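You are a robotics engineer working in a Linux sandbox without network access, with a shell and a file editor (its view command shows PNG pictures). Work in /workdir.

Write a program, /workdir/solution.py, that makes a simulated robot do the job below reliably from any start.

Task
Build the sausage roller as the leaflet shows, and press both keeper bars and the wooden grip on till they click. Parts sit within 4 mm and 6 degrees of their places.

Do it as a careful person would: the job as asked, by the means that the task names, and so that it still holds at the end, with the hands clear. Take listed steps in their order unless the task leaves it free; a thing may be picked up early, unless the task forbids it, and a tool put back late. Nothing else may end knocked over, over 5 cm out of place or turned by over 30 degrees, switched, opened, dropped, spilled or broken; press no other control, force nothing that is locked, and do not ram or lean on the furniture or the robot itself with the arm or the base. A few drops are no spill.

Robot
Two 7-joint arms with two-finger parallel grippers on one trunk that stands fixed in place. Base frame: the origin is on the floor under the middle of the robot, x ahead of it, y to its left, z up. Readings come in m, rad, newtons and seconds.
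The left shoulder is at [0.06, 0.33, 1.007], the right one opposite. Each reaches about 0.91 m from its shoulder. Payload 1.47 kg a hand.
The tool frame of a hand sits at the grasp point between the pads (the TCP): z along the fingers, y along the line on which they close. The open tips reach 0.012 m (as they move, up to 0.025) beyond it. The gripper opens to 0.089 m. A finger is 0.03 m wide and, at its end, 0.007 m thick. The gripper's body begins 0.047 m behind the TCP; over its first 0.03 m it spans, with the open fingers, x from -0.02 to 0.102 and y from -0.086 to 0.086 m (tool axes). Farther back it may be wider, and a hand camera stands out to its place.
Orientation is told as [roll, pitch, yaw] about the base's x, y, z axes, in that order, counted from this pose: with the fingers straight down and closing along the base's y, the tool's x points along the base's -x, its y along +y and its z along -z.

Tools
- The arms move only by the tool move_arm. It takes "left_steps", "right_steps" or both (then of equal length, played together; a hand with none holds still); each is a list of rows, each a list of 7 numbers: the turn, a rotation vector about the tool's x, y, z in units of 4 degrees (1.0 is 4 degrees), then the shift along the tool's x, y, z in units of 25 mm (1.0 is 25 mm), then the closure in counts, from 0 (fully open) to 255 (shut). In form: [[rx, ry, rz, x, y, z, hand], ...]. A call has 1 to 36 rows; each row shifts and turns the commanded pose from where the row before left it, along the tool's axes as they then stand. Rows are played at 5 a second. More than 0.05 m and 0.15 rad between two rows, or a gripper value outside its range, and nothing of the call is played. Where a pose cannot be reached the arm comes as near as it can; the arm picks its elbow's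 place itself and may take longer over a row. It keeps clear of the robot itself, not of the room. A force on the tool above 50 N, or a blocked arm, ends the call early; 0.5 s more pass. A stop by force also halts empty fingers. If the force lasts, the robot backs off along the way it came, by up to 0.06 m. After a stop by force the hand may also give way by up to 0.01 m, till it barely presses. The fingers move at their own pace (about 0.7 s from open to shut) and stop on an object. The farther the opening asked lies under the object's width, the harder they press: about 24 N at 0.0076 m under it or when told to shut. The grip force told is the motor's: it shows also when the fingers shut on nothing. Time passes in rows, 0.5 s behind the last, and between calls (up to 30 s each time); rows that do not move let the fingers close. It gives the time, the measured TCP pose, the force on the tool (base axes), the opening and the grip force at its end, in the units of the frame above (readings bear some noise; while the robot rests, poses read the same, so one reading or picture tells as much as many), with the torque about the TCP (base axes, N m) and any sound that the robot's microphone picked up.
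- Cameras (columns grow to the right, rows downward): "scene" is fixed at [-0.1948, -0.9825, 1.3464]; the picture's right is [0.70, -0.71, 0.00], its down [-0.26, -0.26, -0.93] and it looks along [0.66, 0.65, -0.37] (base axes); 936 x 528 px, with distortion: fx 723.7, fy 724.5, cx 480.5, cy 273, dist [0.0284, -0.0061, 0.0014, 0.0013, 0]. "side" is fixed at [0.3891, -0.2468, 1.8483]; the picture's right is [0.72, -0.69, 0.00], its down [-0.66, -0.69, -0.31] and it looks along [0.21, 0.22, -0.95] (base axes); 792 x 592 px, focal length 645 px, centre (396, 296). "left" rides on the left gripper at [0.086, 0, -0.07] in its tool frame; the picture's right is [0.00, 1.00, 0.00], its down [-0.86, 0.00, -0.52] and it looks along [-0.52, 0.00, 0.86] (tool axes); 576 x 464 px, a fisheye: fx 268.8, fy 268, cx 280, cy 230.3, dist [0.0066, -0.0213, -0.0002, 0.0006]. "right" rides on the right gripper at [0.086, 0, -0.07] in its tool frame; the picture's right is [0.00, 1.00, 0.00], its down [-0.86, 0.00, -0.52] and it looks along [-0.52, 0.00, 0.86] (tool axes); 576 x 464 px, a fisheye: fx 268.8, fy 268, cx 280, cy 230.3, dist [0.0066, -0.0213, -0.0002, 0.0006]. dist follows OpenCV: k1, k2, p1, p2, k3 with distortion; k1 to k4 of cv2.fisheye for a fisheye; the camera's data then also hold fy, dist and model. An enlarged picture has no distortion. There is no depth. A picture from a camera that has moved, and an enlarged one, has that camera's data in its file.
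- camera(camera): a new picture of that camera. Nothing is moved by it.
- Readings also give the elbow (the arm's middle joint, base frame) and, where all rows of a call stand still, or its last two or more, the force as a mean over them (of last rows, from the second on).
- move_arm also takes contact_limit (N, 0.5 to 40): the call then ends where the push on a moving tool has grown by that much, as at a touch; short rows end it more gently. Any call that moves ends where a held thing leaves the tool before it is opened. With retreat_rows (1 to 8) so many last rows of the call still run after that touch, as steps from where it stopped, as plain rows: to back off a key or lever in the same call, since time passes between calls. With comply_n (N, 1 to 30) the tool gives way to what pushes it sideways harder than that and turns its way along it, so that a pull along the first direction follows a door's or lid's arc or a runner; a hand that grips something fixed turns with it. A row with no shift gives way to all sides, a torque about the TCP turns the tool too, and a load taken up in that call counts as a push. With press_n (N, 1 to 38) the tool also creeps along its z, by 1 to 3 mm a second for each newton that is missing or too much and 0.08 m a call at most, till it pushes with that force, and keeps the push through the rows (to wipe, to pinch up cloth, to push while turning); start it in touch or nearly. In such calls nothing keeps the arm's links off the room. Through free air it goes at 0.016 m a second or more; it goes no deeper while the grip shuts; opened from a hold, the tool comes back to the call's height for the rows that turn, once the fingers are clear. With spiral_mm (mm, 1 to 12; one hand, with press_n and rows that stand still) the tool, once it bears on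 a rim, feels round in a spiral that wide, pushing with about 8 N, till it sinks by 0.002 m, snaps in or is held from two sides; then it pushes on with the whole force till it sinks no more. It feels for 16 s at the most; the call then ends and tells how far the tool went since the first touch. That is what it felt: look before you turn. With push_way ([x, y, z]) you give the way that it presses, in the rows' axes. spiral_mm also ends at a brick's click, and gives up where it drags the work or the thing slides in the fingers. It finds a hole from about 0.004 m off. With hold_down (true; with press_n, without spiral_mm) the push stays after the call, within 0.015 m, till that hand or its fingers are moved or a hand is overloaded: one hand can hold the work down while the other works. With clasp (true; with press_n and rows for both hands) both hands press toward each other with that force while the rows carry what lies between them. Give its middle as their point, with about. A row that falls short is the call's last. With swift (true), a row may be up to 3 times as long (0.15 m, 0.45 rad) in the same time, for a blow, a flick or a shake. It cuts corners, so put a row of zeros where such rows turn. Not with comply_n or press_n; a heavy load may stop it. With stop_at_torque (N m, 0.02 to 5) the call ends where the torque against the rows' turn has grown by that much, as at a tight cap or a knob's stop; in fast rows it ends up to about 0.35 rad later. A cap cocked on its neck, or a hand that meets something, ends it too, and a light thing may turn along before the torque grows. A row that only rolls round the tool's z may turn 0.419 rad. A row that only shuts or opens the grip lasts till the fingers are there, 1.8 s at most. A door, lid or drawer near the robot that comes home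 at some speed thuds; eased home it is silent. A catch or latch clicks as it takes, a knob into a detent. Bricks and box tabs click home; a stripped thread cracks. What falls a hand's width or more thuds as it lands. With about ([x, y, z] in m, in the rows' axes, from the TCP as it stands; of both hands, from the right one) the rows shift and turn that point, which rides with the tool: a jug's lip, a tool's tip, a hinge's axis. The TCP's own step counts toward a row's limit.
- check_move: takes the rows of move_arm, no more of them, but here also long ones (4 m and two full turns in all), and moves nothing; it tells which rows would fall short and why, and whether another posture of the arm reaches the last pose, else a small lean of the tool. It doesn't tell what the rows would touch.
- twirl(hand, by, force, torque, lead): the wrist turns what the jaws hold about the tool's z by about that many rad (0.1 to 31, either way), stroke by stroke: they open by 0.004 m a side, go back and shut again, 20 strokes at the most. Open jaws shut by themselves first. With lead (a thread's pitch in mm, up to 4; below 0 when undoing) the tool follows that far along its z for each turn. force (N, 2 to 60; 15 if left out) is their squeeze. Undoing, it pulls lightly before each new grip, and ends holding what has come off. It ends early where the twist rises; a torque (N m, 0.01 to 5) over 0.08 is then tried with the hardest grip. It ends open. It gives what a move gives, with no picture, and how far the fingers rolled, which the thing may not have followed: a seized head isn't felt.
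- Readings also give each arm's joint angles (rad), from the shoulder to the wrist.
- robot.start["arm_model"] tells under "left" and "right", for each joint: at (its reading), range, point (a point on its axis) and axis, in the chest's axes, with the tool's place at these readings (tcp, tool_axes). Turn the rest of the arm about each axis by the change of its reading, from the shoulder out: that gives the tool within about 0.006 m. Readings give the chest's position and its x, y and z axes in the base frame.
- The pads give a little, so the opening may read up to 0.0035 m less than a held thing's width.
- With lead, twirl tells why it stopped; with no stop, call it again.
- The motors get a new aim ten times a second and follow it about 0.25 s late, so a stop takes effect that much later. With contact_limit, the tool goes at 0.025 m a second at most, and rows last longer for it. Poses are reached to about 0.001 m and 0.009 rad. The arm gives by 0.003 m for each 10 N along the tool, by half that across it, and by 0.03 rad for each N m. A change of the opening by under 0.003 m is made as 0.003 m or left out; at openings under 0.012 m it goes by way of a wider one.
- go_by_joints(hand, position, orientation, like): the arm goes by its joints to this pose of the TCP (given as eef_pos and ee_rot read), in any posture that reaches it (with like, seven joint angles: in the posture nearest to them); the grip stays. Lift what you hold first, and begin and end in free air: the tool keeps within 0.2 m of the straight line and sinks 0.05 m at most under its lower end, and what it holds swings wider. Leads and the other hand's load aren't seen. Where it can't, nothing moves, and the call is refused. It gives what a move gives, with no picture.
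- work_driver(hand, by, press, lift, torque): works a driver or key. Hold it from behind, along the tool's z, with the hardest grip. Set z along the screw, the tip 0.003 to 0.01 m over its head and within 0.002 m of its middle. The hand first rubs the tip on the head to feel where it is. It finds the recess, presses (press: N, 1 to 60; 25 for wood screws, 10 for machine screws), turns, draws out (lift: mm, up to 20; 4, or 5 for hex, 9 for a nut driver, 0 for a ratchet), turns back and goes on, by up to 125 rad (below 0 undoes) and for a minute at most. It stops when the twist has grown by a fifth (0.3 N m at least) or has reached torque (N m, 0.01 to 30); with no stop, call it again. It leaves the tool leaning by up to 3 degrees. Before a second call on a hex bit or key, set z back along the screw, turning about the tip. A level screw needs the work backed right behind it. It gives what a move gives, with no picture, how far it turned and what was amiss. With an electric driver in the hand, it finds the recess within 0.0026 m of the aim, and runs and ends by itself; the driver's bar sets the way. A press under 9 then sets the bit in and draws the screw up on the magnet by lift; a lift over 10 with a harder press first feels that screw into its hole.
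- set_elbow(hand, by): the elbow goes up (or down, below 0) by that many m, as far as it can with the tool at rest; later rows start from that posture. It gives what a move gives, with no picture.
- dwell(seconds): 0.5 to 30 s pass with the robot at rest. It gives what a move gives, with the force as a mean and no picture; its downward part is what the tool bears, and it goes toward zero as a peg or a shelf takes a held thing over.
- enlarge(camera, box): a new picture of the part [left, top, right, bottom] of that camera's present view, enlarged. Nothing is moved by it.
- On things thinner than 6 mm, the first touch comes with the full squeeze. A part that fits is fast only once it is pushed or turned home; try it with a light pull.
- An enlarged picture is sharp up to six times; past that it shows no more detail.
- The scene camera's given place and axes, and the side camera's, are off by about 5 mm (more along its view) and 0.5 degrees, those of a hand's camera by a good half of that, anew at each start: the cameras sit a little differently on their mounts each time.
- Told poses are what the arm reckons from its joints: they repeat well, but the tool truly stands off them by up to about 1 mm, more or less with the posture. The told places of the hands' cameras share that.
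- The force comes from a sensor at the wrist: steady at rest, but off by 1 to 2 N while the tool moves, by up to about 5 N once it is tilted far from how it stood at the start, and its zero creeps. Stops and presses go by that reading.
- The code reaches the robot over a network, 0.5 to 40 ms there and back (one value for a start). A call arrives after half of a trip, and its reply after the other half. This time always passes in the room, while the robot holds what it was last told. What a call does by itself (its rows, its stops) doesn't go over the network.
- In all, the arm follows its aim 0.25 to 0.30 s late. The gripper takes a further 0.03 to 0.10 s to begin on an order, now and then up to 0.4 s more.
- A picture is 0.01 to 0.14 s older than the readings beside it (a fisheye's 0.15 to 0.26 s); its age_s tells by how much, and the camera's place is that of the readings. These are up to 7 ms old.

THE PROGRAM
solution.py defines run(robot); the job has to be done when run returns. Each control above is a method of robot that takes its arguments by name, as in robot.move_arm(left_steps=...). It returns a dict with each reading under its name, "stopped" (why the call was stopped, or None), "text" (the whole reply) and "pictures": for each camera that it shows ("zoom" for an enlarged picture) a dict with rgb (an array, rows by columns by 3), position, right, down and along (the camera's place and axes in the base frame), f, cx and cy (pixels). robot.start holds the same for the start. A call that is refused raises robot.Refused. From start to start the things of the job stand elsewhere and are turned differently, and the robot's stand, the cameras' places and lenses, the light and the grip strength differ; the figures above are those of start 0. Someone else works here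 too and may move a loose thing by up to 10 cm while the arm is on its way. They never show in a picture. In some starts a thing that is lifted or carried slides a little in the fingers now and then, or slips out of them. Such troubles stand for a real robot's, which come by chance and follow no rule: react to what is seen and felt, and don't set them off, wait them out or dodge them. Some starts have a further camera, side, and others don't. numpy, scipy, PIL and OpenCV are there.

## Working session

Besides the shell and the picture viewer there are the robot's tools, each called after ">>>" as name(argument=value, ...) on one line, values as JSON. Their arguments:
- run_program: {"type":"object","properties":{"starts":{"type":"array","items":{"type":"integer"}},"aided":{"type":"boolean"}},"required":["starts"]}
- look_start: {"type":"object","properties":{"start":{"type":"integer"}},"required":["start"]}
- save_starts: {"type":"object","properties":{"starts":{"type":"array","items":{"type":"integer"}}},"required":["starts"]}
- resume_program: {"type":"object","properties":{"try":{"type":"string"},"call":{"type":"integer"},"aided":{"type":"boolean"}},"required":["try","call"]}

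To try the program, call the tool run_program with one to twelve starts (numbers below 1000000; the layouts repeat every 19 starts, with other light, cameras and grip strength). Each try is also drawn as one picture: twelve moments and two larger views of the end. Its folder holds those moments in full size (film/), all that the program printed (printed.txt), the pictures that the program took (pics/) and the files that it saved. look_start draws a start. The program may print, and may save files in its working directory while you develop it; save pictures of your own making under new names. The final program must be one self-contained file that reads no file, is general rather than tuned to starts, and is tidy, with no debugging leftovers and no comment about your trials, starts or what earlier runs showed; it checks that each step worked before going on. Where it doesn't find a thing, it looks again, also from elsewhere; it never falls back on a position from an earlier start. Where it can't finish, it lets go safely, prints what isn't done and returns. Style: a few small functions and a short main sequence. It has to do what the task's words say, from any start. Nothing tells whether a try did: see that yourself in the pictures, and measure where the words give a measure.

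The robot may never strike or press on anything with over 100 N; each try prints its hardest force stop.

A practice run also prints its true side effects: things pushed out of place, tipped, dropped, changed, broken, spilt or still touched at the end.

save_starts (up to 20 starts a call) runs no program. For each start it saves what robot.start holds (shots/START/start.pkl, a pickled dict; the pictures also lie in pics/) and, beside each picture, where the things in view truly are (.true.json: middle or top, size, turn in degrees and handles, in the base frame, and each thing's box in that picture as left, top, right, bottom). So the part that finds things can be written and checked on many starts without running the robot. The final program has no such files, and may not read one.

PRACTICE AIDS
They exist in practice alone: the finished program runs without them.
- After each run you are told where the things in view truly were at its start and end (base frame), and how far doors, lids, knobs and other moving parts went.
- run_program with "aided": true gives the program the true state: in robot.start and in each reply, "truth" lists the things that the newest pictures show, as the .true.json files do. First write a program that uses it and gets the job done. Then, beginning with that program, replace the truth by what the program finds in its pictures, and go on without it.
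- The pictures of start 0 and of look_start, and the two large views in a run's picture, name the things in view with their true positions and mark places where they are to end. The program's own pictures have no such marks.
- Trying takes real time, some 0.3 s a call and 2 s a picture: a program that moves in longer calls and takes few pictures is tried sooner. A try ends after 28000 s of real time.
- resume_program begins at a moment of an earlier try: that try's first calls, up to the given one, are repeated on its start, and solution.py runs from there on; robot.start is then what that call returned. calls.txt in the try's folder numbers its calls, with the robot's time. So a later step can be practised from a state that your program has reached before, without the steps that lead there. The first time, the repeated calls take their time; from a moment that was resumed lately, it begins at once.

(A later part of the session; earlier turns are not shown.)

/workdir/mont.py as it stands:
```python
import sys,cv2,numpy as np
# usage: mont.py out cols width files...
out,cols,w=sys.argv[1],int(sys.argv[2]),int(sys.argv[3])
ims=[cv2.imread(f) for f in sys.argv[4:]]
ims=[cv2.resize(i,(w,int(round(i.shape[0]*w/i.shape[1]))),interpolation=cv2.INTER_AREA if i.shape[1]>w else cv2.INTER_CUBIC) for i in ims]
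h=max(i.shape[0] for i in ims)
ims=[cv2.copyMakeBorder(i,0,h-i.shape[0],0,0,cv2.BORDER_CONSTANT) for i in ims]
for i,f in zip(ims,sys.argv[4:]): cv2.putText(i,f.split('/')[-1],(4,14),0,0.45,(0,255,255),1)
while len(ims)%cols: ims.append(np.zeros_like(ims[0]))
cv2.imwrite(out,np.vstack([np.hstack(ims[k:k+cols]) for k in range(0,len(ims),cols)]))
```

```bash
cd /workdir; cat src/f_job.py
```

```text
# Handling

ENTRY = {"rail": 40, "roller": 12, "bar": 14, "grip": 24}
HELD = (3, 0.5, 3, 0.4, 3, 1)
SEEN_AGAIN = (3, 3, 0.5, 0.1, 0.1, 1)
ON_PEGS = (3, 1, 0.05, 0.1, 0.02, 0.7)
LAID = {"rail": [pose(20 * Z), pose(2 * Z, turn(90 * X))], "bar": [pose(7 * Z, turn(k * X)) for k in (0, 90, 180)],
        "roller": [pose(11 * Z)], "grip": [pose(13.3 * Z), pose(33 * Z, UPRIGHT)]}
ON_ITS_SIDE = pose([600, 0, TABLE + 110], turn(90 * Z) @ turn(90 * X))


def close_views(arm, kind, T, screens):
    """Pictures of a part at the hand: a whole one, and enlarged ones of its ends."""
    spots, size = ([T[:3, 3]], 100) if kind == "grip" else (carry(T, 0.88 * ends(kind)), 80)
    return [arm.look(screens), *(arm.look(screens, spot, size) for spot in spots)]


def ease(arm, *targets, limit=6):
    """Move slowly till something is touched. Gives how far above the last target the hand is."""
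    arm.move(*targets, step=2.5, contact_limit=limit, rest=1)
    return (arm.T - targets[-1])[2, 3]


def make_way(bench, arm):
    """Send the other hand home unless it holds something, and this one too if its joints are wound up."""
    for other in bench.arms:
        if not other.kind and (other is not arm or abs(arm.joints[0]) > 100 or abs(arm.joints[2]) > 75):
            other.park()


def pick(bench, part, plan, deeper=0):
    """Grasp a part after a close look at it, up to so much deeper than planned. Gives the plan as it then stands."""
    arm, others = plan.arm, bench.things(part)
    make_way(bench, arm)
    for _ in range(3):
        arm.open_to(plan.opening)
        arm.travel(plan.take @ pose(-45 * Z), 120, rest=3)
        seen = locate(close_views(arm, part.kind, part.T, others + bench.hands(arm)), part, others)
        if seen.score < SURE[part.kind] - 0.15:
            raise Trouble(f"a {part.kind} is not where it was seen")
        if seen.score > SURE[part.kind]:
            bench.doubted = [other for other in bench.doubted if other is not part]
        part.T, part.doubt, before = seen.T, seen.doubt, plan.take
        plan = plan_transfer([arm], part, plan.goal, others, bench.hands(arm), plan.waiting, plan.cost + 12)
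        if plan is None:
            raise (Trouble if any(arm.kind for arm in bench.arms) else NewPlan)(f"a {part.kind} cannot be grasped")
        if norm(untwist(inv(before) @ plan.take)) < 20:
            break
    arm.open_to(plan.opening)
    arm.settle(plan.take @ pose(-30 * Z), [25 * Z], 0.8)
    if carry(plan.take, hand_points(plan.opening))[:, 2].min() < bench.support(part.T[:, 3]) + 3:
        deeper = max(deeper, 3)
    if ease(arm, plan.take @ pose(deeper * Z), limit=5) > 2.5 + deeper:
        bench.snags.append(Thing("snag", arm.T @ pose(tip_of(arm.width) * Z), shape=box_shape(3, arm.width / 2 + 7, 1)))
        raise Trouble(f"something is in the way of a {part.kind}")
    arm.grip(max(plan.width - 9, 0))
    if not arm.holds() or arm.width > plan.width + 4:
        raise Trouble(f"the grasp missed a {part.kind}")
    bench.loose = [other for other in bench.loose if other is not part]
    arm.kind, arm.origin = part.kind, [part.T] * (part.doubt == LYING)
    arm.grasp, arm.held = inv(plan.take) @ part.T, inv(arm.T) @ part.T
    return plan


def carry_to(bench, arm, target):
    """Lift the held part, and carry it so high that it clears everything even if it tips a little."""
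    tips = carry(arm.held, ends(arm.kind))
    hang = max((tips @ -T[2, :3]).max() for T in (arm.aim, target)) + 0.15 * norm(tips, axis=1).max()
    top = max([TABLE + 54, *(part.ends()[:, 2].max() for part in bench.loose)]) + 10 + hang + BODY[arm.kind][2]
    if stopped := arm.move(raised(arm.aim, 25), step=8, contact_limit=8):
        let_go(arm, arm.width + 8)
        raise Trouble(f"a part did not come up ({stopped})")
    arm.travel(arm.drawn_in(raised(target, max(top - target[2, 3], 0))), top - TABLE, rest=1)
    arm.go(target, step=10, contact_limit=8, rest=3)


def let_go(arm, opening):
    arm.grip(opening)
    arm.kind = None
    arm.move(arm.aim @ pose(-45 * Z), step=10, rest=3)


def hand_over(bench, first, goal):
    """Bring the held part to the meeting place, where the other hand takes it. Gives that hand's plan."""
    giver = first.arm
    taker = bench.arms[giver is bench.arms[0]]
    carry_to(bench, giver, first.give)
    part = Thing(giver.kind, giver.T @ giver.held, FREE)
    with suppress(Trouble):
        part.T = find_held(giver, close_views(giver, part.kind, part.T, [])).T
    plan = plan_transfer([taker], part, goal, bench.things(), bench.hands(taker), limit=30)
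    if plan is None:
        raise Trouble(f"a {part.kind} cannot be handed over")
    plan = pick(bench, part, plan)
    let_go(giver, giver.width + 12)
    giver.park()
    return plan


def fetch(bench, part, plan, goal):
    """Take a part, by way of the other hand if the plan says so. Gives the plan of the hand that then has it."""
    plan = pick(bench, part, plan)
    return plan if plan.goal is goal else hand_over(bench, plan, goal)


def best_place(bench, arm, places, lift, avoided):
    """Of these places for the held part the best that has room: its cost, the tool's pose and the opening."""
    kind, best = arm.kind, (40, None, None)
    for place in places:
        tools = raised(place, lift) @ likenesses(kind) @ inv(arm.held)
        efforts = arm.effort(tools)
        if efforts.min() < best[0] and not overlaps(Thing(kind, place), avoided, BODY[kind][2] - BODY[kind][1] + 8):
            efforts += 6 * overlaps(Thing(kind, raised(place, 4)), bench.trays, 3)
            cost, T, opening = stance(tools, efforts, arm.width, bench.things(), (8, 4, 2.5), best[0])
            best = best if T is None else (cost, raised(T, -lift), opening)
    return best


def places_for(bench, arm):
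    """Where the held part may be laid, the best first: back where it lay, or on a free spot, turned any way."""
    taken = bench.built() + bench.loose + bench.snags
    grid = spots((640, 600, 680, 720), np.arange(150, 500, 25) * arm.outward)
    floors = [*(pose([*spot, bench.support(spot)]) for spot in grid),
              *(tray.T @ pose([0, y, 4]) for tray in bench.trays for y in range(-100, 101, 25))]
    for lift in (5, 15, 50):
        options = [best_place(bench, arm, [floor @ spun(yaw * Z) @ rest for floor in floors], lift, taken)
                   for yaw, rest in product(range(0, 360, 45), LAID[arm.kind])]
        options = [best_place(bench, arm, arm.origin, lift, []), *sorted(options, key=lambda option: option[0])]
        if options := [(T, opening) for _, T, opening in options if T is not None]:
            return options
    raise Trouble(f"there is no place for a {arm.kind}")


def set_down(bench, arm, goal=None):
    """Lay the held part down, if possible so that it can go from there to its goal."""
    kind, options = arm.kind, places_for(bench, arm)
    T, opening = next((option for option in options[:8] if goal is None
                       or plan_route(bench.arms, Thing(kind, option[0] @ arm.held), goal, bench.things())), options[0])
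    carry_to(bench, arm, raised(T, 30))
    ease(arm, raised(T, -3), limit=4)
    let_go(arm, opening)
    bench.loose.append(Thing(kind, T @ arm.held, LYING))


def tips_on(spot, axes):
    """The tool pose that sets the lowest corner of the shut fingers on a spot."""
    return pose(spot, axes) @ pose([14 * np.sign(axes[2, 0].round(2)), 0, -tip_of(0)])


def bear_down(arm, force, way=0 * X, **options):
    """Press straight down with this force, at a standstill or while going some way."""
    arm.move(pose(way) @ arm.aim, step=2.5, rest=7, press_n=force, push_way=(-Z @ arm.T[:3, :3]).tolist(), **options)


def back_off(arm):
    arm.move(raised(arm.aim, 45), step=6, rest=3)
    arm.aim = arm.T


def drag(bench, part, way):
    """Draw a part along under the tips of the shut fingers."""
    top = raised(part.T, BODY[part.kind][1] + 3)[:3, 3]
    poses = np.array([tips_on(top, pointing(0, lean, yaw)) for lean, yaw in product((0, 20, 40), range(0, 360, 20))])
    (_, T, _), arm = min(((stance(poses, arm.effort(poses), 0, bench.things(part), (2.5,), 40), arm)
                          for arm in bench.arms), key=lambda option: option[0][0])
    if T is None:
        raise Trouble(f"a {part.kind} is out of reach")
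    make_way(bench, arm)
    arm.open_to(0)
    arm.travel(raised(T, 30), 120, rest=3)
    ease(arm, raised(T, -7), limit=3)
    bear_down(arm, 5, way)
    back_off(arm)


def slide(bench, thing, way):
    """Slide a thing some way, in a pinch if there is room for one."""
    if plan := plan_transfer(bench.arms, thing, thing.T, bench.things(thing), limit=45):
        arm = pick(bench, thing, plan, deeper=6).arm
        arm.kind = None
        arm.move(pose(way + Z) @ arm.aim, step=2.5, contact_limit=20, rest=2)
        let_go(arm, arm.width + 5)
    elif thing.kind in PARTS:
        drag(bench, thing, way)
    bench.surveyed = False


def way_out(bench, part):
    """The way to slide a part so that it can be grasped; if none shows, a long one toward the middle of the reach."""
    kind, others, best = part.kind, bench.things(part), (99, -20 * X)
    fixed = [thing for thing in others if thing not in bench.loose]
    for yaw in range(0, 360, 45):
        way, toll = heading(part.T) @ turn(yaw * Z) @ X, 0
        for front in range(3, 111, 3):
            distance = front - BODY[kind][2] + BODY[kind][1]
            ahead, moved = (Thing(kind, pose(d * way) @ part.T) for d in (front, distance))
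            if overlaps(ahead, fixed, -1.5) or way[0] < 0 and moved.T[0, 3] < bench.frame.T[0, 3] - 90:
                break
            toll = max(toll, 6 * overlaps(ahead, others, -1.5))
            if distance >= 9 and (distance < 21 or front % 9 == 0):
                plan = plan_transfer(bench.arms, moved, moved.T, others, limit=min(best[0] - toll - distance / 20, 20))
                cost = plan.cost + distance / 20 if plan else 40 + (abs(moved.T[0, 3] - 640) - min(distance, 50)) / 20
                best = min(best, (cost + toll, distance * way), key=lambda option: option[0])
    return best[1]


def shift(bench, part, goal):
    """Move a part that cannot go to its goal from where it lies: turn it on its side, lay it elsewhere or slide it."""
    others, upside_down = bench.things(part), part.kind == "bar" and part.T[2, 2] < -0.7
    if upside_down and (plan := plan_route(bench.arms, part, ON_ITS_SIDE, others)):
        arm = fetch(bench, part, plan, ON_ITS_SIDE).arm
    elif plan := plan_transfer(bench.arms, part, part.T, others):
        arm = pick(bench, part, plan).arm
    else:
        return slide(bench, part, way_out(bench, part))
    arm.origin = []
    set_down(bench, arm, goal)


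# Assembling

def find_held(arm, views):
    """Where the held part is; it may have slid or turned in the fingers, but only along their pads."""
    held = twist(untwist(arm.held @ inv(arm.grasp)) * [1, 0, 1, 0, 1, 0]) @ arm.grasp
    kind, best = arm.kind, Thing(arm.kind, arm.T @ held, score=0)
    for sink, tilt, slid in product((0, 8), (0, *both(8, 16)), (0, *both(5, 10))):
        start = arm.T @ pose((sink + 15) * Z, turn(tilt * Y)) @ pose(-15 * Z) @ held @ pose(slid * X)
        part = fit(views, kind, fit(views, kind, start, HELD, arm.T[:3, :3]).T, HELD, arm.T[:3, :3])
        part.score = evidence(views, part)
        best = part if part.score > best.score + 0.02 else best
        if best.score > (0.75 if kind == "bar" else 0.68):
            break
    if best.score < 0.5:
        raise Trouble(f"the held {kind} is not seen")
    arm.held = inv(arm.T) @ best.T
    return best


def astray(bench, views, part, place):
    """How far the part's ends are off a place in the frame's axes, with the frame seen anew: across, and up."""
    frame = fit([view.behind([part, *bench.built()[1:]]) for view in views], "frame", level(bench.frame.T), SEEN_AGAIN)
    if frame.score < 0.55:
        raise Trouble("the frame is not where it was seen")
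    bench.frame.T = frame.T
    off = part.ends() - carry(frame.T @ place, ends(part.kind))
    return norm(off[:, :2], axis=1).max(), off[:, 2].max()


def align(bench, arm, kind, place):
    """Bring the held part to a place in the frame's axes, by sight."""
    for attempt in range(4):
        views = close_views(arm, kind, arm.T @ arm.held, [])
        miss, _ = astray(bench, views, find_held(arm, views), place)
        if miss > 0.6 or not attempt:
            arm.settle(bench.frame.T @ place @ inv(arm.held), carry(arm.held, ends(kind)))
        if attempt and miss < 1.5:
            break


def is_seated(bench, arm, kind, seat):
    """Whether the hand's camera shows a part in the seat."""
    views = close_views(arm, kind, bench.frame.T @ seat, [])
    part = fit(views, kind, bench.frame.T @ seat, (2, 2, 2, 1, 1, 1))
    across, up = astray(bench, views, part, seat)
    return part.score > 0.5 and across < (7 if kind == "bar" else 3.5) and up < 7


def slanted(end, back, height, angle):
    """A rail's pose against its seat, with the foot of one end drawn back and raised, and the other end higher."""
    foot = np.array([109.5 * end, 0, -20])
    return pose(foot + [-back * end, 0, height], turn(angle * end * Y)) @ pose(-foot)


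def enter_rail(bench, arm, seat, overshoot):
    """One end goes into its slot first and up against the post; then the other end has room."""
    end = np.sign(arm.held[0, 0])
    align(bench, arm, "rail", seat @ slanted(end, 3, 46, 3))
    start = arm.aim @ arm.held @ inv(slanted(end, 3, 46, 3))
    stages = [(3, 35, 3), (-overshoot, 35, 3), (-overshoot, 35, 1.5), (-overshoot, 35, 0), (0.4, 30, 0), (0.4, 1, 0)]
    return ease(arm, *(start @ slanted(end, *stage) @ inv(arm.held) for stage in stages))


def lower(bench, arm, kind, place):
    """Come straight down to a place. Gives how far above it the part stops."""
    align(bench, arm, kind, raised(place, ENTRY[kind] + 5))
    return ease(arm, raised(arm.aim, -ENTRY[kind] - 4.5))


def enter_bar(bench, arm, seat):
    """Pictures tell a bar's height badly, and with it its place lengthwise. So it is first set on top of its pegs,
    beside the holes, where it lies level at a known height."""
    lower(bench, arm, "bar", seat @ pose(4 * Y))
    T = arm.T @ arm.held
    views = close_views(arm, "bar", T, [])
    astray(bench, views, Thing("bar", T), seat)
    T = pose([*T[:2, 3], (bench.frame.T @ seat)[2, 3] + 10], heading(T))
    T = by_holes(views, fit(views, "bar", T, ON_PEGS, heading(T)).T, T)
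    arm.held = inv(arm.T) @ pose(T[:3, 3], heading(T))
    arm.settle(bench.frame.T @ raised(seat, 14) @ inv(arm.held), carry(arm.held, ends("bar")))
    return ease(arm, raised(arm.aim, -13))


def insert(bench, arm, kind, seat):
    """Lower the held part into its seat; where it catches, lift it and try a little to one side."""
    sideways = heading(arm.aim)[:, int(kind == "rail")] @ bench.frame.T[:3, :3]
    for attempt, offset in enumerate((0, 0, *both(1.2, 2.2))):
        place = pose(offset * sideways) @ seat
        if kind == "rail":
            short = enter_rail(bench, arm, place, 0.7 if attempt else 0.2)
        else:
            short = enter_bar(bench, arm, place) if kind == "bar" else lower(bench, arm, kind, place)
        if short < (8 if kind == "grip" else 4) and is_seated(bench, arm, kind, seat):
            return
        arm.go(raised(arm.aim, ENTRY[kind] + 10 - short), step=5, rest=3)
    raise Trouble(f"a {kind} does not go into its seat")


def press_home(arm, part):
    """Press straight down on a part's middle with the shut fingers till there is a click, unless it stands too high."""
    touch = tips_on(raised(part.T, 7 if part.kind == "bar" else 33)[:3, 3], arm.aim[:3, :3])
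    arm.grip(0)
    arm.settle(raised(touch, 22), [25 * Z], 1)
    if ease(arm, touch, limit=3) > (4 if part.kind == "bar" else 10) and not arm.clicked:
        raise Trouble(f"a {part.kind} stands too high to be pressed")
    for force in (24, 32):
        if not arm.clicked:
            bear_down(arm, force, comply_n=3)
    back_off(arm)


def in_frame(bench, part):
    return (abs(carry(inv(bench.frame.T), part.core())[:, :2]) < [100, 130]).all(1).any()


def choose(bench, kind, goal):
    """A loose part for a goal and its first transfer. Gives None where something had to be moved first."""
    parts = sorted((part for part in bench.loose if part.kind == kind or in_frame(bench, part)),
                   key=lambda part: (part.score < SURE[part.kind], not in_frame(bench, part),
                                     -round(part.T[2, 3] / 15), part.T[0, 3]))
    if not parts:
        raise Trouble(f"no {kind} was found")
    awkward = 2.5 if kind in ("rail", "bar") and not bench.drawn_near else 30
    if not plan_transfer(bench.arms, Thing(kind, goal), goal, bench.built(), limit=awkward):
        bench.drawn_near = True
        return slide(bench, bench.frame, -30 * X)
    for part in parts[:1] if in_frame(bench, parts[0]) else parts:
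        if plan := part.kind == kind and plan_route(bench.arms, part, goal, bench.things(part)):
            bench.doubted.append(part)
            return part, plan
    bench.doubted.append(parts[0])
    return shift(bench, parts[0], goal if parts[0].kind == kind else None)


def install(bench, kind):
    """Put a part of this kind into the farthest seat that lacks one, or take a step toward that."""
    shoulder = bench.arms[kind == "roller"].shoulder
    index = max(bench.missing(kind), key=lambda seat: norm(bench.seated(seat).T[:3, 3] - shoulder))
    goal = bench.seated(index).T
    if not (choice := choose(bench, kind, goal)):
        return
    plan = fetch(bench, *choice, goal)
    arm, options = plan.arm, goal @ likenesses(kind)
    seat = inv(bench.frame.T) @ options[np.argmin(norm((options - plan.give @ arm.held)[:, :3, :3], axis=(1, 2)))]
    carry_to(bench, arm, raised(plan.give, ENTRY[kind] + 14))
    arm.clicked = False
    insert(bench, arm, kind, seat)
    let_go(arm, plan.release)
    if not is_seated(bench, arm, kind, seat):
        raise Trouble(f"a {kind} did not stay in its seat")
    if kind in ("bar", "grip"):
        press_home(arm, bench.seated(index))
        if not arm.clicked:  # A bar looks the same upside down, but clicks only one way up.
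            return bench.loose.append(Thing(kind, bench.seated(index).T @ spun(180 * X * (kind == "bar")), LYING))
    bench.filled.append(index)


def withdraw(bench):
    """Set down whatever is held, and bring both hands home."""
    for arm in sorted(bench.arms, key=lambda arm: bool(arm.kind)):
        arm.play([], rest=1)
        if arm.kind and arm.holds():
            set_down(bench, arm)
        elif arm.T[2, 3] < TABLE + 150:
            let_go(arm, arm.width + 8)
        arm.kind = None
        arm.park()


def run(robot):
    bench, stages = Bench(robot), []
    while bench.missing(*PARTS) and stages.count(len(bench.filled)) < 14:
        stages.append(len(bench.filled))
        try:
            if not bench.surveyed:
                withdraw(bench)
                survey(bench)
            with suppress(NewPlan):
                install(bench, bench.due())
        except (Trouble, robot.Refused) as trouble:
            print(f"Looking again: {trouble}")
            bench.surveyed = False
    for _ in range(3):
        with suppress(Trouble, robot.Refused):
            withdraw(bench)
            break
    todo = ", ".join(SEATS[seat][0] for seat in bench.missing(*PARTS))
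    print(f"Not fitted: {todo}." if todo else "The sausage roller is built.")
```

```bash
cd /workdir; cat devtail.py dv.py sm.py vw.py ed.py; ls runs | tail -20; ls runs/028_start61 | grep -v '^v[0-9]' | head -50
```

```text
# ---- development only
import pickle, time, traceback, os
np.set_printoptions(suppress=True, linewidth=200, precision=2)
_log = None; _n = [0]; _bench = [None]
def note(*a):
    global _log
    if _log is None: _log = open('log.txt', 'w')
    print(*a, file=_log, flush=True)
def _p(T): return '(%.1f,%.1f,%.1f|%.1f,%.1f,%.1f)' % (*T[:3, 3], *Rotation.from_matrix(T[:3, :3]).as_euler('xyz', degrees=True))
def _t(T): return '(%.1f,%.1f,%.1f|%.1f,%.1f,%.1f)' % (*T[:3, 3], *angles_of(T))
class _Robot:
    def __init__(s, r): s.r, s.start, s.Refused, s.last = r, r.start, r.Refused, r.start
    def __getattr__(s, name):
        def call(**kw):
            _n[0] += 1
            if _n[0] > 1300: raise RuntimeError('too many calls')
            rep = s.last = getattr(s.r, name)(**kw)
            if name not in ('camera', 'enlarge', 'check_move'):
                side = 'left' if 'left_steps' in kw or kw.get('hand') == 'left' else 'right'
                T = pose(1000 * np.array(rep[side + '_eef_pos']), pointing(*np.degrees(rep[side + '_ee_rot'])))
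                extra = {k: v for k, v in rep.items() if not k.startswith(('left', 'right', 'chest', 'stopped')) and k not in ('t', 'text', 'pictures', 'truth', 'stopped')}
                lines = [l for l in rep['text'].split('\n') if l.strip() and not l.startswith(('left', 'right', 'chest', 't:', 'stopped'))]
                note('  #%d t%.0f %s n%d %s w%.1f F%s' % (_n[0], rep['t'], side[0], len(kw.get(side + '_steps', [])), _t(T), 1000 * rep[side + '_grip_width'], np.round(rep[side + '_force'], 1)), 'q' + ','.join('%d' % q for q in np.degrees(rep[side + '_joint angles'])),
                     ' '.join(k[:5] + str(v) for k, v in kw.items() if 'steps' not in k), (rep['stopped'] or '').replace("the force on the tool changed by as much as was asked; the commanded pose now lies on the row's line, as far along as the tool got", 'TOUCH'), extra or '', ' | '.join(lines)[:300])
            return rep
        return call
View.n = 0
_look = Arm.look
def _look2(self, screens=(), around=None, size=None):
    v = _look(self, screens, around, size); v.n = _n[0]
    pickle.dump(dict(v.data, T=self.T, width=self.width, mount=self.mount, screens=[(t.kind, t.T) for t in screens], truth=self.robot.last.get('truth')), open('v%03d.pkl' % _n[0], 'wb'))
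    return v
Arm.look = _look2
_fit = fit; _quiet = [0]; _fits = []
def fit(views, kind, T, *a, **k):
    r = _fit(views, kind, T, *a, **k)
    if not _quiet[0]:
        note('    fit', [v.n for v in views], kind, _p(r.T), 'moved', untwist(inv(T) @ r.T), '%.2f' % r.score)
        _fits.append(([v.n for v in views], kind, T, r.T)); pickle.dump(_fits, open('fits.pkl', 'wb'))
    return r
_refit = refit
def refit(views, kind, T, *a, **k):
    _quiet[0] += 1; r = _refit(views, kind, T, *a, **k); _quiet[0] -= 1
    if not _quiet[0]:
        note('    refit', [v.n for v in views], kind, _p(r.T), 'moved', untwist(inv(T) @ r.T), '%.2f' % r.score)
        _fits.append(([v.n for v in views], kind, T, r.T)); pickle.dump(_fits, open('fits.pkl', 'wb'))
    return r
_detect = detect
def detect(bench, view, *a, **k):
    _quiet[0] += 1; r = _detect(bench, view, *a, **k); _quiet[0] -= 1
    note('    detect', view.n, *a, ' '.join('(%.0f,%.0f,%.0f|%.0f)%.2f' % (*t.T[:3, 3], bearing(t.T[:3, 0]), t.score) for t in r[:7]))
    return r
_locate = locate
def locate(views, part, things):
    _quiet[0] += 1; r = _locate(views, part, things); _quiet[0] -= 1
    note('    locate', [v.n for v in views], part.kind, _p(r.T), 'from', _p(part.T), '%.2f' % r.score, 'P' * (r.doubt == PERCHED))
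    _fits.append(([v.n for v in views], part.kind, part.T, r.T)); pickle.dump(_fits, open('fits.pkl', 'wb'))
    return r
_evidence = evidence
def evidence(views, part):
    r = _evidence(views, part)
    if not _quiet[0]: note('    evidence %.2f' % r)
    return r
_astray = astray
def astray(*a):
    r = _astray(*a); note('    astray %.1f %.1f' % r); return r
_ease = ease
def ease(*a, **k):
    r = _ease(*a, **k); note('    short %.1f' % r); return r
_init = Trouble.__init__
def _tr(self, *a): note('TROUBLE', *a); _init(self, *a)
Trouble.__init__ = _tr
def _wrap(name):
    f = globals()[name]
    def g(*a, **k):
        note(name.upper(), *[x for x in a if isinstance(x, (str, int, float))], *[x.kind + _p(x.T) for x in a if isinstance(x, Thing)], '#%d' % _n[0])
        if a and isinstance(a[0], Bench):
            b = a[0]
            pickle.dump(dict(frame=b.frame and b.frame.T, trays=[(t.kind, t.T) for t in b.trays], loose=[(t.kind, t.T, t.doubt, t.score) for t in b.loose], filled=b.filled, mounts=[m.mount for m in b.arms], arms=[(m.kind, m.held, m.origin, m.closure) for m in b.arms], truth=b.arms[0].robot.last.get('truth')), open('state%03d.pkl' % _n[0], 'wb'))
        r = f(*a, **k)
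        if name == 'survey': note('LOOSE', b.filled, *['%s%s%.2f%s' % (x.kind, _p(x.T), x.score, 'P' * (x.doubt == PERCHED)) for x in b.loose])
        return r
    globals()[name] = g
for _name in ('install', 'pick', 'align', 'let_go', 'calibrate', 'scan', 'set_down', 'hand_over', 'slide', 'drag', 'review_rollers', 'shift', 'is_seated', 'enter_bar', 'press_home', 'withdraw', 'survey'):
    _wrap(_name)
_run = run
def run(robot):
    t = time.process_time()
    try: _run(_Robot(robot))
    except Exception as e:
        note(traceback.format_exc()); print('EXC', repr(e))
    print('calls', _n[0], 'cpu %.0f' % (time.process_time() - t))
import pickle,glob,json,time,sys
exec(''.join(open(f).read() for f in sorted(glob.glob('/workdir/src/*.py'))))
np.set_printoptions(suppress=True,linewidth=170,precision=2)
def mkview(p,mount=np.eye(4)): return View(p,mount,[(hand_shape(p['width'],False),p['T'])])
def show(t): return '%s(%.1f,%.1f,%.1f|%.1f) %.2f'%(t.kind,*t.T[:3,3],bearing(t.T[:3,0]),t.score)
def draw(v,things,out=None,s=1):
    im=cv2.resize(v.data['rgb'][:,:,::-1],None,fx=s,fy=s,interpolation=cv2.INTER_CUBIC)
    for n,t in enumerate(things):
        for u in v.pixels(v.edges(t.shape,t.T)[0]): cv2.circle(im,(int((u[0]+.5)*s*16-8),int((u[1]+.5)*s*16-8)),18,[(0,255,0),(0,0,255),(255,128,0)][n%3],-1,cv2.LINE_AA,4)
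    if out: cv2.imwrite(out,im)
    return im
def truth(s):
    th={}
    for f in glob.glob(f'/workdir/shots/{s%19}/pics/*.true.json'):
        for t in json.load(open(f))['things']: th[(t['name'],tuple(t['centre']))]=t
    return list(th.values())
def as_things(th):
    out=[]
    for t in th:
        n,c,y=t['name'],np.array(t['centre'])*1000,t['yaw']
        if 'frame' in n: out.append(Thing('frame',pose([*c[:2],740],turn(y*Z))@pose(-25.5*X)))
        elif 'tray' in n: out.append(Thing('rail tray' if 'rail' in n else 'roller tray',pose([*c[:2],740],turn((y+90)*Z))))
        elif 'rail' in n: out.append(Thing('rail',pose(c,turn(y*Z))))
        elif 'keeper' in n: out.append(Thing('bar',pose(c,turn((y+90)*Z))))
        elif 'steel' in n: out.append(Thing('roller',pose(c,turn(y*Z))))
        elif 'grip' in n: out.append(Thing('grip',pose(c,turn((y-90)*Z)@turn((t['tilt']-90)*Y))))
    return out
class Fake:
    def __init__(s,n): s.start=pickle.load(open(f'/workdir/shots/{n}/start.pkl','rb'))
# sm.py RUN_startK [from_call] [to_call]: summary of troubles, surveys, picks with truth
import sys,re,pickle,os
d='runs/'+sys.argv[1]; a=int(sys.argv[2]) if len(sys.argv)>2 else 0; b=int(sys.argv[3]) if len(sys.argv)>3 else 1e9; n=0; out=[]; prev=None
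K={'rail':'side rail','roller':'steel','bar':'keeper','grip':'wooden'}
def tr(n,kind,p):
    for m in range(n,n+6):
        f=f'{d}/v{m:03d}.pkl'
        if os.path.exists(f):
            t=[t for t in pickle.load(open(f,'rb'))['truth'] or [] if K.get(kind,'frame') in t['name']]
            if t:
                t=min(t,key=lambda t:sum((1000*c-q)**2 for c,q in zip(t['centre'],p))); return 'T(%d,%d,%d|y%d t%d)'%(*[round(1000*c) for c in t['centre']],t['yaw'],t['tilt'])
    return ''
trouble=True
for l in open(d+'/log.txt'):
    m=re.search(r'#(\d+)',l)
    if m: n=int(m[1])
    if not a<=n<=b: continue
    l=re.sub(r'(\d)\.\d(?=[,|)])',r'\1',l.rstrip()).replace('-0,','0,')
    if l.startswith('TROUBLE'): print('#%d'%n,l[8:110]); trouble=True
    elif l.startswith('LOOSE'):
        w=l.split('] '); parts=w[1].split() if len(w)>1 else []
        odd=[p for p in parts if p.endswith('P') or float(p[-4:])<0.6]; print('  #%d LOOSE'%n,w[0].count(',')+(len(w[0])>8),len(parts),*odd)
    elif l.startswith('PICK') and trouble:
        m=re.match(r'PICK (\w+)\(([^|]*)',l); print('  ',l[:60],tr(n,m[1],[float(x) for x in m[2].split(',')]))
    elif l.startswith(('HAND_OVER','SET_DOWN','SLIDE','SHIFT','DRAG','PRESS_HOME','PRETEND')): print('  ',l[:50])
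    elif l.startswith('ALIGN'): trouble=False
    elif l.startswith('Traceback'): print('EXC')
# usage: vw.py run_dir cols width n n n ... : pictures with all fits that used them
from dv import *
import subprocess
def loadv(d,n):
    p=pickle.load(open(f'{d}/v{n:03d}.pkl','rb')); v=View(p,p['mount'],[(hand_shape(p['width'],False),p['T'])]+[(SHAPES[k],T) for k,T in p['screens'] if k in SHAPES]); v.n=n; return v
if __name__=='__main__':
    import os; os.system('rm -f tmp/m.png')
    fs=[]; d=None
    for a in sys.argv[3:]:
        if '_' in a: d='runs/'+a; fits=pickle.load(open(d+'/fits.pkl','rb')); continue
        raw=a.endswith('r'); n=int(a.rstrip('r')); v=loadv(d,n); th=[Thing(k,T) for ns,k,T0,T in fits if n in ns and not raw][-3:]
        if len(th)>1: v.screens=v.screens[:1]
        f=f'tmp/{d[-7:]}_{a}.png'; draw(v,th,f,1 if v.image.shape[0]>500 else 1.25); fs.append(f)
    subprocess.run(['python','mont.py','tmp/m.png',sys.argv[1],sys.argv[2],*fs],check=True); print('ok')
def sub(f,a,b,new):
    f='/workdir/'+f; s=open(f).read(); i=s.index(a); j=s.index(b,i+1) if b else len(s); open(f,'w').write(s[:i]+new+s[j:])
def rep(f,a,b):
    f='/workdir/'+f; s=open(f).read(); assert s.count(a)==1,(s.count(a),a); open(f,'w').write(s.replace(a,b))
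024_start48
024_start49
024_start53
024_start58
025_start48
026_start67
027_start59
027_start86
028_start57
028_start60
028_start61
028_start62
028_start63
028_start64
028_start65
028_start66
028_start69
028_start70
028_start71
028_start74
calls.txt
film
film.png
fits.pkl
log.txt
pics
printed.txt
solution.py
state000.pkl
state006.pkl
state015.pkl
state030.pkl
state038.pkl
state046.pkl
state055.pkl
state063.pkl
state067.pkl
state082.pkl
state095.pkl
state1000.pkl
state1009.pkl
state1012.pkl
state1016.pkl
state103.pkl
state108.pkl
state112.pkl
state118.pkl
state122.pkl
state134.pkl
state147.pkl
state152.pkl
state161.pkl
state167.pkl
state171.pkl
state188.pkl
state201.pkl
state206.pkl
state213.pkl
state216.pkl
state222.pkl
state226.pkl
state242.pkl
state255.pkl
state260.pkl
state267.pkl
state273.pkl
state277.pkl
state290.pkl
state303.pkl
state308.pkl
```

```bash
cd /workdir; export OMP_NUM_THREADS=1; python sm.py 028_start61 | head -150
```

```text
  #39 LOOSE 0 10 rail(665,336,762|2,0,179)0.85P
   PICK rail(665,336,762|2,0,179) #46 T(668,338,764|y-1 t0)
#55 the left arm did not arrive (stopped in row 12 (left hand): the held thing left the tool; the commande
  #108 LOOSE 0 10 rail(661,79,745|81,0,-6)0.70P
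   SHIFT rail(661,79,745|81,0,-6) #108
   SLIDE rail(661,79,745|81,0,-6) #108
   DRAG rail(661,79,745|81,0,-6) #108
  #152 LOOSE 0 10 rail(667,104,742|101,0,-3)0.70P
   PICK rail(666,382,763|0,0,-0) #152 T(668,383,764|y0 t0)
#161 the left arm did not arrive (stopped in row 5 (left hand): the held thing left the tool; the commanded
  #206 LOOSE 0 10 rail(667,104,741|100,0,-3)0.70P rail(667,361,755|122,0,-0)0.68P
   SHIFT rail(667,361,755|122,0,-0) #206
   PICK rail(667,361,755|122,0,-0) #206 T(669,362,756|y0 t121)
   SET_DOWN #213
#216 a part did not come up (stopped in row 4 (left hand): the held thing left the tool; the commanded pose
  #260 LOOSE 0 10 rail(667,360,755|122,0,-0)0.65P
   SHIFT rail(667,360,755|122,0,-0) #260
   PICK rail(667,360,755|122,0,-0) #260 T(669,361,756|y0 t121)
#267 the grasp missed a rail
  #308 LOOSE 0 10 rail(667,104,742|100,0,-3)0.71P rail(667,360,755|122,0,-0)0.67P
   SHIFT rail(667,360,755|122,0,-0) #308
   PICK rail(667,360,755|122,0,-0) #308 T(669,361,756|y0 t121)
   SET_DOWN #316
   PICK rail(600,475,742|90,0,45) #322 T(606,474,750|y44 t86)
   HAND_OVER #329
   PICK rail(640,200,850|45,0,0) #335 T(643,201,852|y0 t52)
   SHIFT rail(667,104,742|100,0,-3) #365
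   SLIDE rail(667,104,742|100,0,-3) #365
   DRAG rail(667,104,742|100,0,-3) #365
  #410 LOOSE 0 9 rail(639,134,746|106,0,-2)0.70P
   SHIFT rail(639,134,746|106,0,-2) #410
   SLIDE rail(639,134,746|106,0,-2) #410
   DRAG rail(639,134,746|106,0,-2) #410
  #433 LOOSE 0 9
   SHIFT rail(641,122,741|90,0,-2) #439
   SLIDE rail(641,122,741|90,0,-2) #439
   DRAG rail(641,122,741|90,0,-2) #439
  #483 LOOSE 0 9 roller(607,-345,752|-13,0,96)0.79P rail(641,97,742|99,0,-5)0.73P
   SHIFT rail(641,97,742|99,0,-5) #483
   SLIDE rail(641,97,742|99,0,-5) #483
   DRAG rail(641,97,742|99,0,-5) #483
  #538 LOOSE 0 9 rail(666,249,767|48,2,177)0.72P
#539 a rail is not where it was seen
  #621 LOOSE 0 9
   SHIFT rail(644,121,741|90,0,-1) #621
   SLIDE rail(644,121,741|90,0,-1) #621
   DRAG rail(644,121,741|90,0,-1) #621
  #667 LOOSE 0 9 rail(646,96,743|99,0,-6)0.66P
   SHIFT rail(646,96,743|99,0,-6) #667
   SLIDE rail(646,96,743|99,0,-6) #667
   DRAG rail(646,96,743|99,0,-6) #667
  #690 LOOSE 0 9
   SHIFT rail(620,129,741|90,0,-6) #696
   SLIDE rail(620,129,741|90,0,-6) #696
   DRAG rail(620,129,741|90,0,-6) #696
  #749 LOOSE 0 9 rail(670,246,771|49,-1,-179)0.74P
   PICK rail(670,246,771|49,-1,-179) #749 T(651,96,742|y-6 t90)
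#750 a rail cannot be grasped
   PICK rail(663,245,784|77,0,-1) #753 T(651,96,742|y-6 t90)
#754 a rail is not where it was seen
  #830 LOOSE 0 9 rail(486,138,760|154,10,-94)0.80P
   SHIFT rail(486,138,760|154,10,-94) #830
   SLIDE rail(486,138,760|154,10,-94) #830
   DRAG rail(486,138,760|154,10,-94) #830
  #888 LOOSE 0 9 rail(659,-120,775|87,-1,177)0.78P
   PICK rail(659,-120,775|87,-1,177) #890 T(662,-107,765|y-4 t0)
#897 the grasp missed a rail
  #949 LOOSE 0 9 rail(659,-119,774|87,-1,177)0.73P
   PICK rail(659,-119,774|87,-1,177) #951 T(662,-108,765|y-4 t0)
#958 the grasp missed a rail
  #1010 LOOSE 0 9 rail(658,-120,774|78,0,175)0.62P
   PICK rail(658,-120,774|78,0,175) #1012 T(662,-108,765|y-4 t0)
#1013 a rail is not where it was seen
```

```bash
cd /workdir; export OMP_NUM_THREADS=1; python vw.py 3 600 028_start61 408r 427r 428 2>&1 | tail -2; grep -n -E "detect|locate|DRAG|SLIDE|SHIFT" runs/028_start61/log.txt | sed -n 60,130p | cut -c1-230
```

```text
ok
139:    locate [95] roller (659.7,-339.2,754.4|-0.1,0.1,96.5) from (661.4,-338.3,754.9|0.0,0.0,96.5) 0.76 
142:    detect 97 rail [0] (663,81,742|-7)0.66 (674,229,758|179)0.53 (662,72,754|-7)0.50 (694,183,746|-1)0.46 (690,241,746|179)0.45 (506,-206,754|-90)0.45 (829,5,754|-90)0.45
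143:    locate [98] rail (662.1,81.0,742.4|89.9,-0.1,-6.4) from (662.6,80.6,742.0|90.0,-0.0,-6.8) 0.57 
144:    locate [99] rail (665.8,236.8,747.3|53.8,3.7,176.6) from (674.0,228.7,757.9|50.0,-0.0,179.3) 0.33 P
145:    locate [100] rail (547.1,-144.1,860.3|66.3,26.4,-100.8) from (506.1,-206.3,754.0|50.0,-0.0,-90.1) 0.33 P
146:    locate [101] rail (824.7,13.9,754.1|49.9,-0.1,-90.0) from (828.5,5.2,753.9|50.0,0.0,-89.8) 0.38 
147:    locate [102] rail (517.5,-111.7,782.7|68.8,8.5,-93.2) from (506.3,-108.5,754.0|50.0,-0.0,-90.0) 0.18 P
148:    locate [103] rail (525.8,-53.5,804.1|67.7,20.2,-98.0) from (506.3,-40.7,754.0|50.0,0.0,-90.0) 0.13 P
151:    detect 105 rail (10, 20, 30, 40, 50) (663,81,749|-6)0.66 (671,252,785|180)0.57 (479,-166,791|-90)0.56 (480,-63,792|91)0.56 (655,244,795|180)0.55 (480,18,793|91)0.53 (701,75,763|-7)0.53
152:    locate [106] rail (661.7,79.6,745.1|81.2,-0.1,-6.5) from (662.7,81.1,749.5|95.0,0.3,-6.3) 0.73 P
157:SHIFT rail(661.7,79.6,745.1|81.2,-0.1,-6.5) #108
158:SLIDE rail(661.7,79.6,745.1|81.2,-0.1,-6.5) #108
159:DRAG rail(661.7,79.6,745.1|81.2,-0.1,-6.5) #108
174:    detect 119 rail tray (666,290,740|-0)0.74
175:    detect 119 roller tray (666,277,740|-0)0.66
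176:    detect 120 rail tray 
177:    detect 120 roller tray (660,-338,740|6)0.71
179:    detect 122 frame (665,-26,739|-94)0.80 (665,-26,739|-94)0.61 (666,-26,739|86)0.53 (694,-27,740|-94)0.49 (636,-24,739|-94)0.43
187:    detect 124 rail [0] (667,383,764|-0)0.71 (754,566,742|-0)0.58 (692,280,746|179)0.55 (637,281,746|180)0.53 (506,317,742|90)0.50 (587,383,764|179)0.50 (646,231,746|179)0.48
188:    locate [125] rail (666.3,382.1,763.3|-0.1,0.1,-0.4) from (666.9,382.8,763.9|-0.0,-0.0,-0.5) 0.86 
189:    locate [126] rail (739.2,538.0,795.9|121.1,20.7,12.3) from (753.7,566.3,742.0|90.0,0.0,-0.2) 0.43 P
190:    locate [127] rail (696.1,279.3,745.7|89.9,0.1,179.6) from (691.9,280.4,746.0|90.0,-0.0,179.4) 0.42 
191:    locate [128] rail (636.8,283.1,746.3|89.9,-0.1,179.5) from (636.7,280.9,746.0|90.0,0.0,179.5) 0.37 
192:    locate [129] rail (508.2,310.2,753.6|106.1,-3.8,88.4) from (506.0,316.9,742.0|90.0,-0.0,89.5) 0.14 P
193:    locate [130] rail (649.5,234.7,745.6|90.1,-0.1,179.6) from (646.0,230.9,745.9|90.0,-0.0,179.4) 0.41 
194:    detect 124 roller [0] (674,383,755|1)0.46 (627,274,755|18)0.45
195:    locate [131] roller (623.2,279.1,755.0|0.0,-0.0,15.0) from (627.0,273.5,755.0|-0.0,-0.0,18.3) 0.33 
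196:    detect 124 bar [0] (666,293,751|-0)0.94 (666,248,751|179)0.91 (605,294,751|-0)0.61 (599,249,751|-1)0.61 (732,293,751|-1)0.54 (732,248,751|-0)0.53
197:    locate [132] bar (665.5,292.3,750.9|-0.0,0.0,-0.5) from (666.3,293.2,750.9|0.0,0.0,-0.5) 0.97 
198:    locate [133] bar (665.2,247.4,750.9|-0.0,-0.0,179.5) from (666.2,248.1,750.9|0.0,-0.0,179.5) 0.98 
199:    detect 124 grip [0] (700,191,757|-43)0.86 (702,197,777|16)0.61 (676,230,777|17)0.57 (701,198,757|145)0.53
200:    locate [134] grip (699.2,190.5,756.8|-0.3,-2.5,-42.9) from (699.9,191.4,757.2|0.0,-3.0,-43.2) 0.74 
203:    detect 136 rail [0] (731,-331,746|-85)0.49 (854,-146,742|-90)0.48 (773,-330,758|97)0.48 (506,-330,754|-90)0.48 (677,-337,746|-84)0.46 (691,-339,746|96)0.46 (544,-352,758|-84)0.45
204:    locate [137] rail (731.2,-330.3,745.7|90.1,-0.1,-84.2) from (730.8,-330.8,746.1|90.0,0.0,-84.7) 0.41 
205:    locate [138] rail (851.5,-151.5,741.8|90.1,-0.1,-89.9) from (854.1,-146.3,742.0|90.0,0.0,-90.0) 0.46 
206:    locate [139] rail (754.7,-316.9,786.6|59.5,20.9,84.6) from (773.1,-329.9,758.0|50.0,-0.0,96.6) 0.39 P
207:    locate [140] rail (508.5,-349.7,777.4|106.3,17.0,101.2) from (506.4,-330.2,753.9|50.0,0.0,-89.8) 0.10 P
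208:    locate [141] rail (677.3,-337.6,746.5|89.9,-0.1,-84.8) from (677.3,-336.5,746.1|90.0,0.0,-84.2) 0.35 
209:    locate [142] rail (677.6,-341.6,745.7|90.1,-0.1,-84.0) from (691.5,-339.4,745.9|90.0,0.0,95.8) 0.33 
210:    detect 136 roller [0] (609,-344,755|97)0.69 (557,-350,755|97)0.69 (758,-327,755|96)0.65 (707,-333,755|97)0.65 (661,-338,755|97)0.65 (898,-133,751|49)0.58 (776,-327,755|89)0.56
211:    locate [143] roller (607.9,-345.2,754.4|-0.1,0.1,96.5) from (609.1,-344.4,754.9|-0.0,0.0,96.7) 0.75 
212:    locate [144] roller (556.0,-351.1,754.4|0.1,-0.1,96.4) from (557.0,-350.1,754.9|-0.0,0.0,96.9) 0.81 
213:    locate [145] roller (763.3,-327.3,754.4|0.1,-0.1,96.6) from (757.8,-327.3,754.9|0.0,0.0,96.1) 0.74 
214:    locate [146] roller (711.4,-333.3,754.4|-0.1,0.1,96.4) from (706.6,-333.1,754.9|0.0,0.0,96.8) 0.77 
215:    locate [147] roller (659.6,-339.3,754.3|0.1,-0.1,96.5) from (661.1,-338.4,754.9|0.0,0.0,96.7) 0.75 
218:    detect 149 rail [0] (668,106,742|-3)0.69 (680,229,758|179)0.54 (681,208,758|180)0.50 (667,91,742|-4)0.47 (690,184,746|-0)0.47 (690,242,746|180)0.45 (506,-204,754|-90)0.45
219:    locate [150] rail (667.5,104.2,742.7|101.0,-0.2,-3.3) from (668.2,105.6,742.0|90.0,-0.0,-3.1) 0.73 P
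226:    locate [154, 155, 156] rail (666.1,382.7,763.4|-0.0,0.2,-0.5) from (666.3,382.1,763.3|-0.1,0.1,-0.4) 0.89 
243:    detect 168 rail tray (666,289,740|179)0.74
244:    detect 168 roller tray (670,276,740|179)0.65
245:    detect 169 rail tray 
246:    detect 169 roller tray (660,-338,740|6)0.71
248:    detect 171 frame (666,-25,739|-94)0.80 (666,-25,739|-94)0.60 (666,-25,739|86)0.54 (695,-27,740|-94)0.50 (637,-23,739|-94)0.42
256:    detect 173 rail [0] (668,364,746|-0)0.64 (754,566,742|-0)0.57 (691,280,746|179)0.56 (637,281,746|180)0.52 (506,319,742|89)0.49 (669,361,758|-0)0.49 (698,398,746|179)0.48
257:    locate [174] rail (667.0,361.6,755.0|122.4,-0.2,-0.6) from (668.0,363.8,746.1|90.0,-0.0,-0.5) 0.71 P
258:    locate [175] rail (741.8,539.3,793.4|121.1,16.4,9.6) from (753.7,565.8,742.0|90.0,0.0,-0.0) 0.46 P
259:    locate [176] rail (696.2,279.2,745.7|89.9,0.1,179.6) from (691.5,280.0,746.0|90.0,-0.0,179.3) 0.42 
260:    locate [177] rail (647.1,280.7,771.8|99.2,-15.6,176.9) from (636.7,280.6,746.0|90.0,0.0,179.5) 0.33 P
261:    locate [178] rail (508.3,309.4,754.8|106.0,-4.2,88.3) from (505.6,318.7,741.9|90.0,-0.0,89.4) 0.14 P
262:    locate [179] rail (702.5,390.6,775.2|78.6,-19.7,-176.5) from (697.8,397.7,745.9|90.0,0.0,179.3) 0.28 P
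263:    detect 173 roller [0] (641,251,755|179)0.48 (642,297,755|-180)0.46 (700,296,755|-180)0.46 (505,214,751|141)0.46 (706,274,755|160)0.45 (700,251,755|0)0.45
264:    locate [180] roller (640.1,250.9,755.0|-0.0,-0.0,178.9) from (640.9,251.2,755.0|-0.0,-0.0,179.4) 0.31 
265:    locate [181] roller (641.1,295.5,755.3|0.1,0.1,179.6) from (641.8,296.7,755.0|-0.0,-0.0,-179.8) 0.27 
266:    locate [182] roller (700.9,295.4,755.0|0.0,0.0,179.8) from (699.7,296.1,755.0|0.0,0.0,-179.7) 0.31 
267:    locate [183] roller (501.0,216.6,750.7|0.1,-0.1,140.8) from (504.7,214.4,751.0|-0.0,-0.0,140.9) 0.35 
268:    locate [184] roller (707.7,273.2,755.3|0.1,0.1,160.1) from (705.5,273.8,755.0|0.0,-0.0,159.9) 0.28 
269:    locate [185] roller (700.7,245.8,754.7|0.1,-0.1,-2.9) from (700.3,251.5,755.0|-0.0,-0.0,0.3) 0.26 
270:    detect 173 bar [0] (666,293,751|-1)0.94 (666,248,751|180)0.93 (598,248,751|-0)0.60 (596,294,751|-0)0.59 (738,292,751|-0)0.54 (732,247,751|-0)0.52
271:    locate [186] bar (665.5,292.2,751.2|0.0,0.1,-0.4) from (666.4,292.9,750.9|0.0,0.0,-0.5) 0.98 
272:    locate [187] bar (665.0,247.2,751.2|0.0,0.1,179.6) from (665.6,247.8,750.9|0.0,-0.0,179.5) 0.98 
273:    detect 173 grip [0] (700,191,757|-43)0.85 (702,196,777|29)0.61 (676,229,777|160)0.57 (698,194,757|130)0.55
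```

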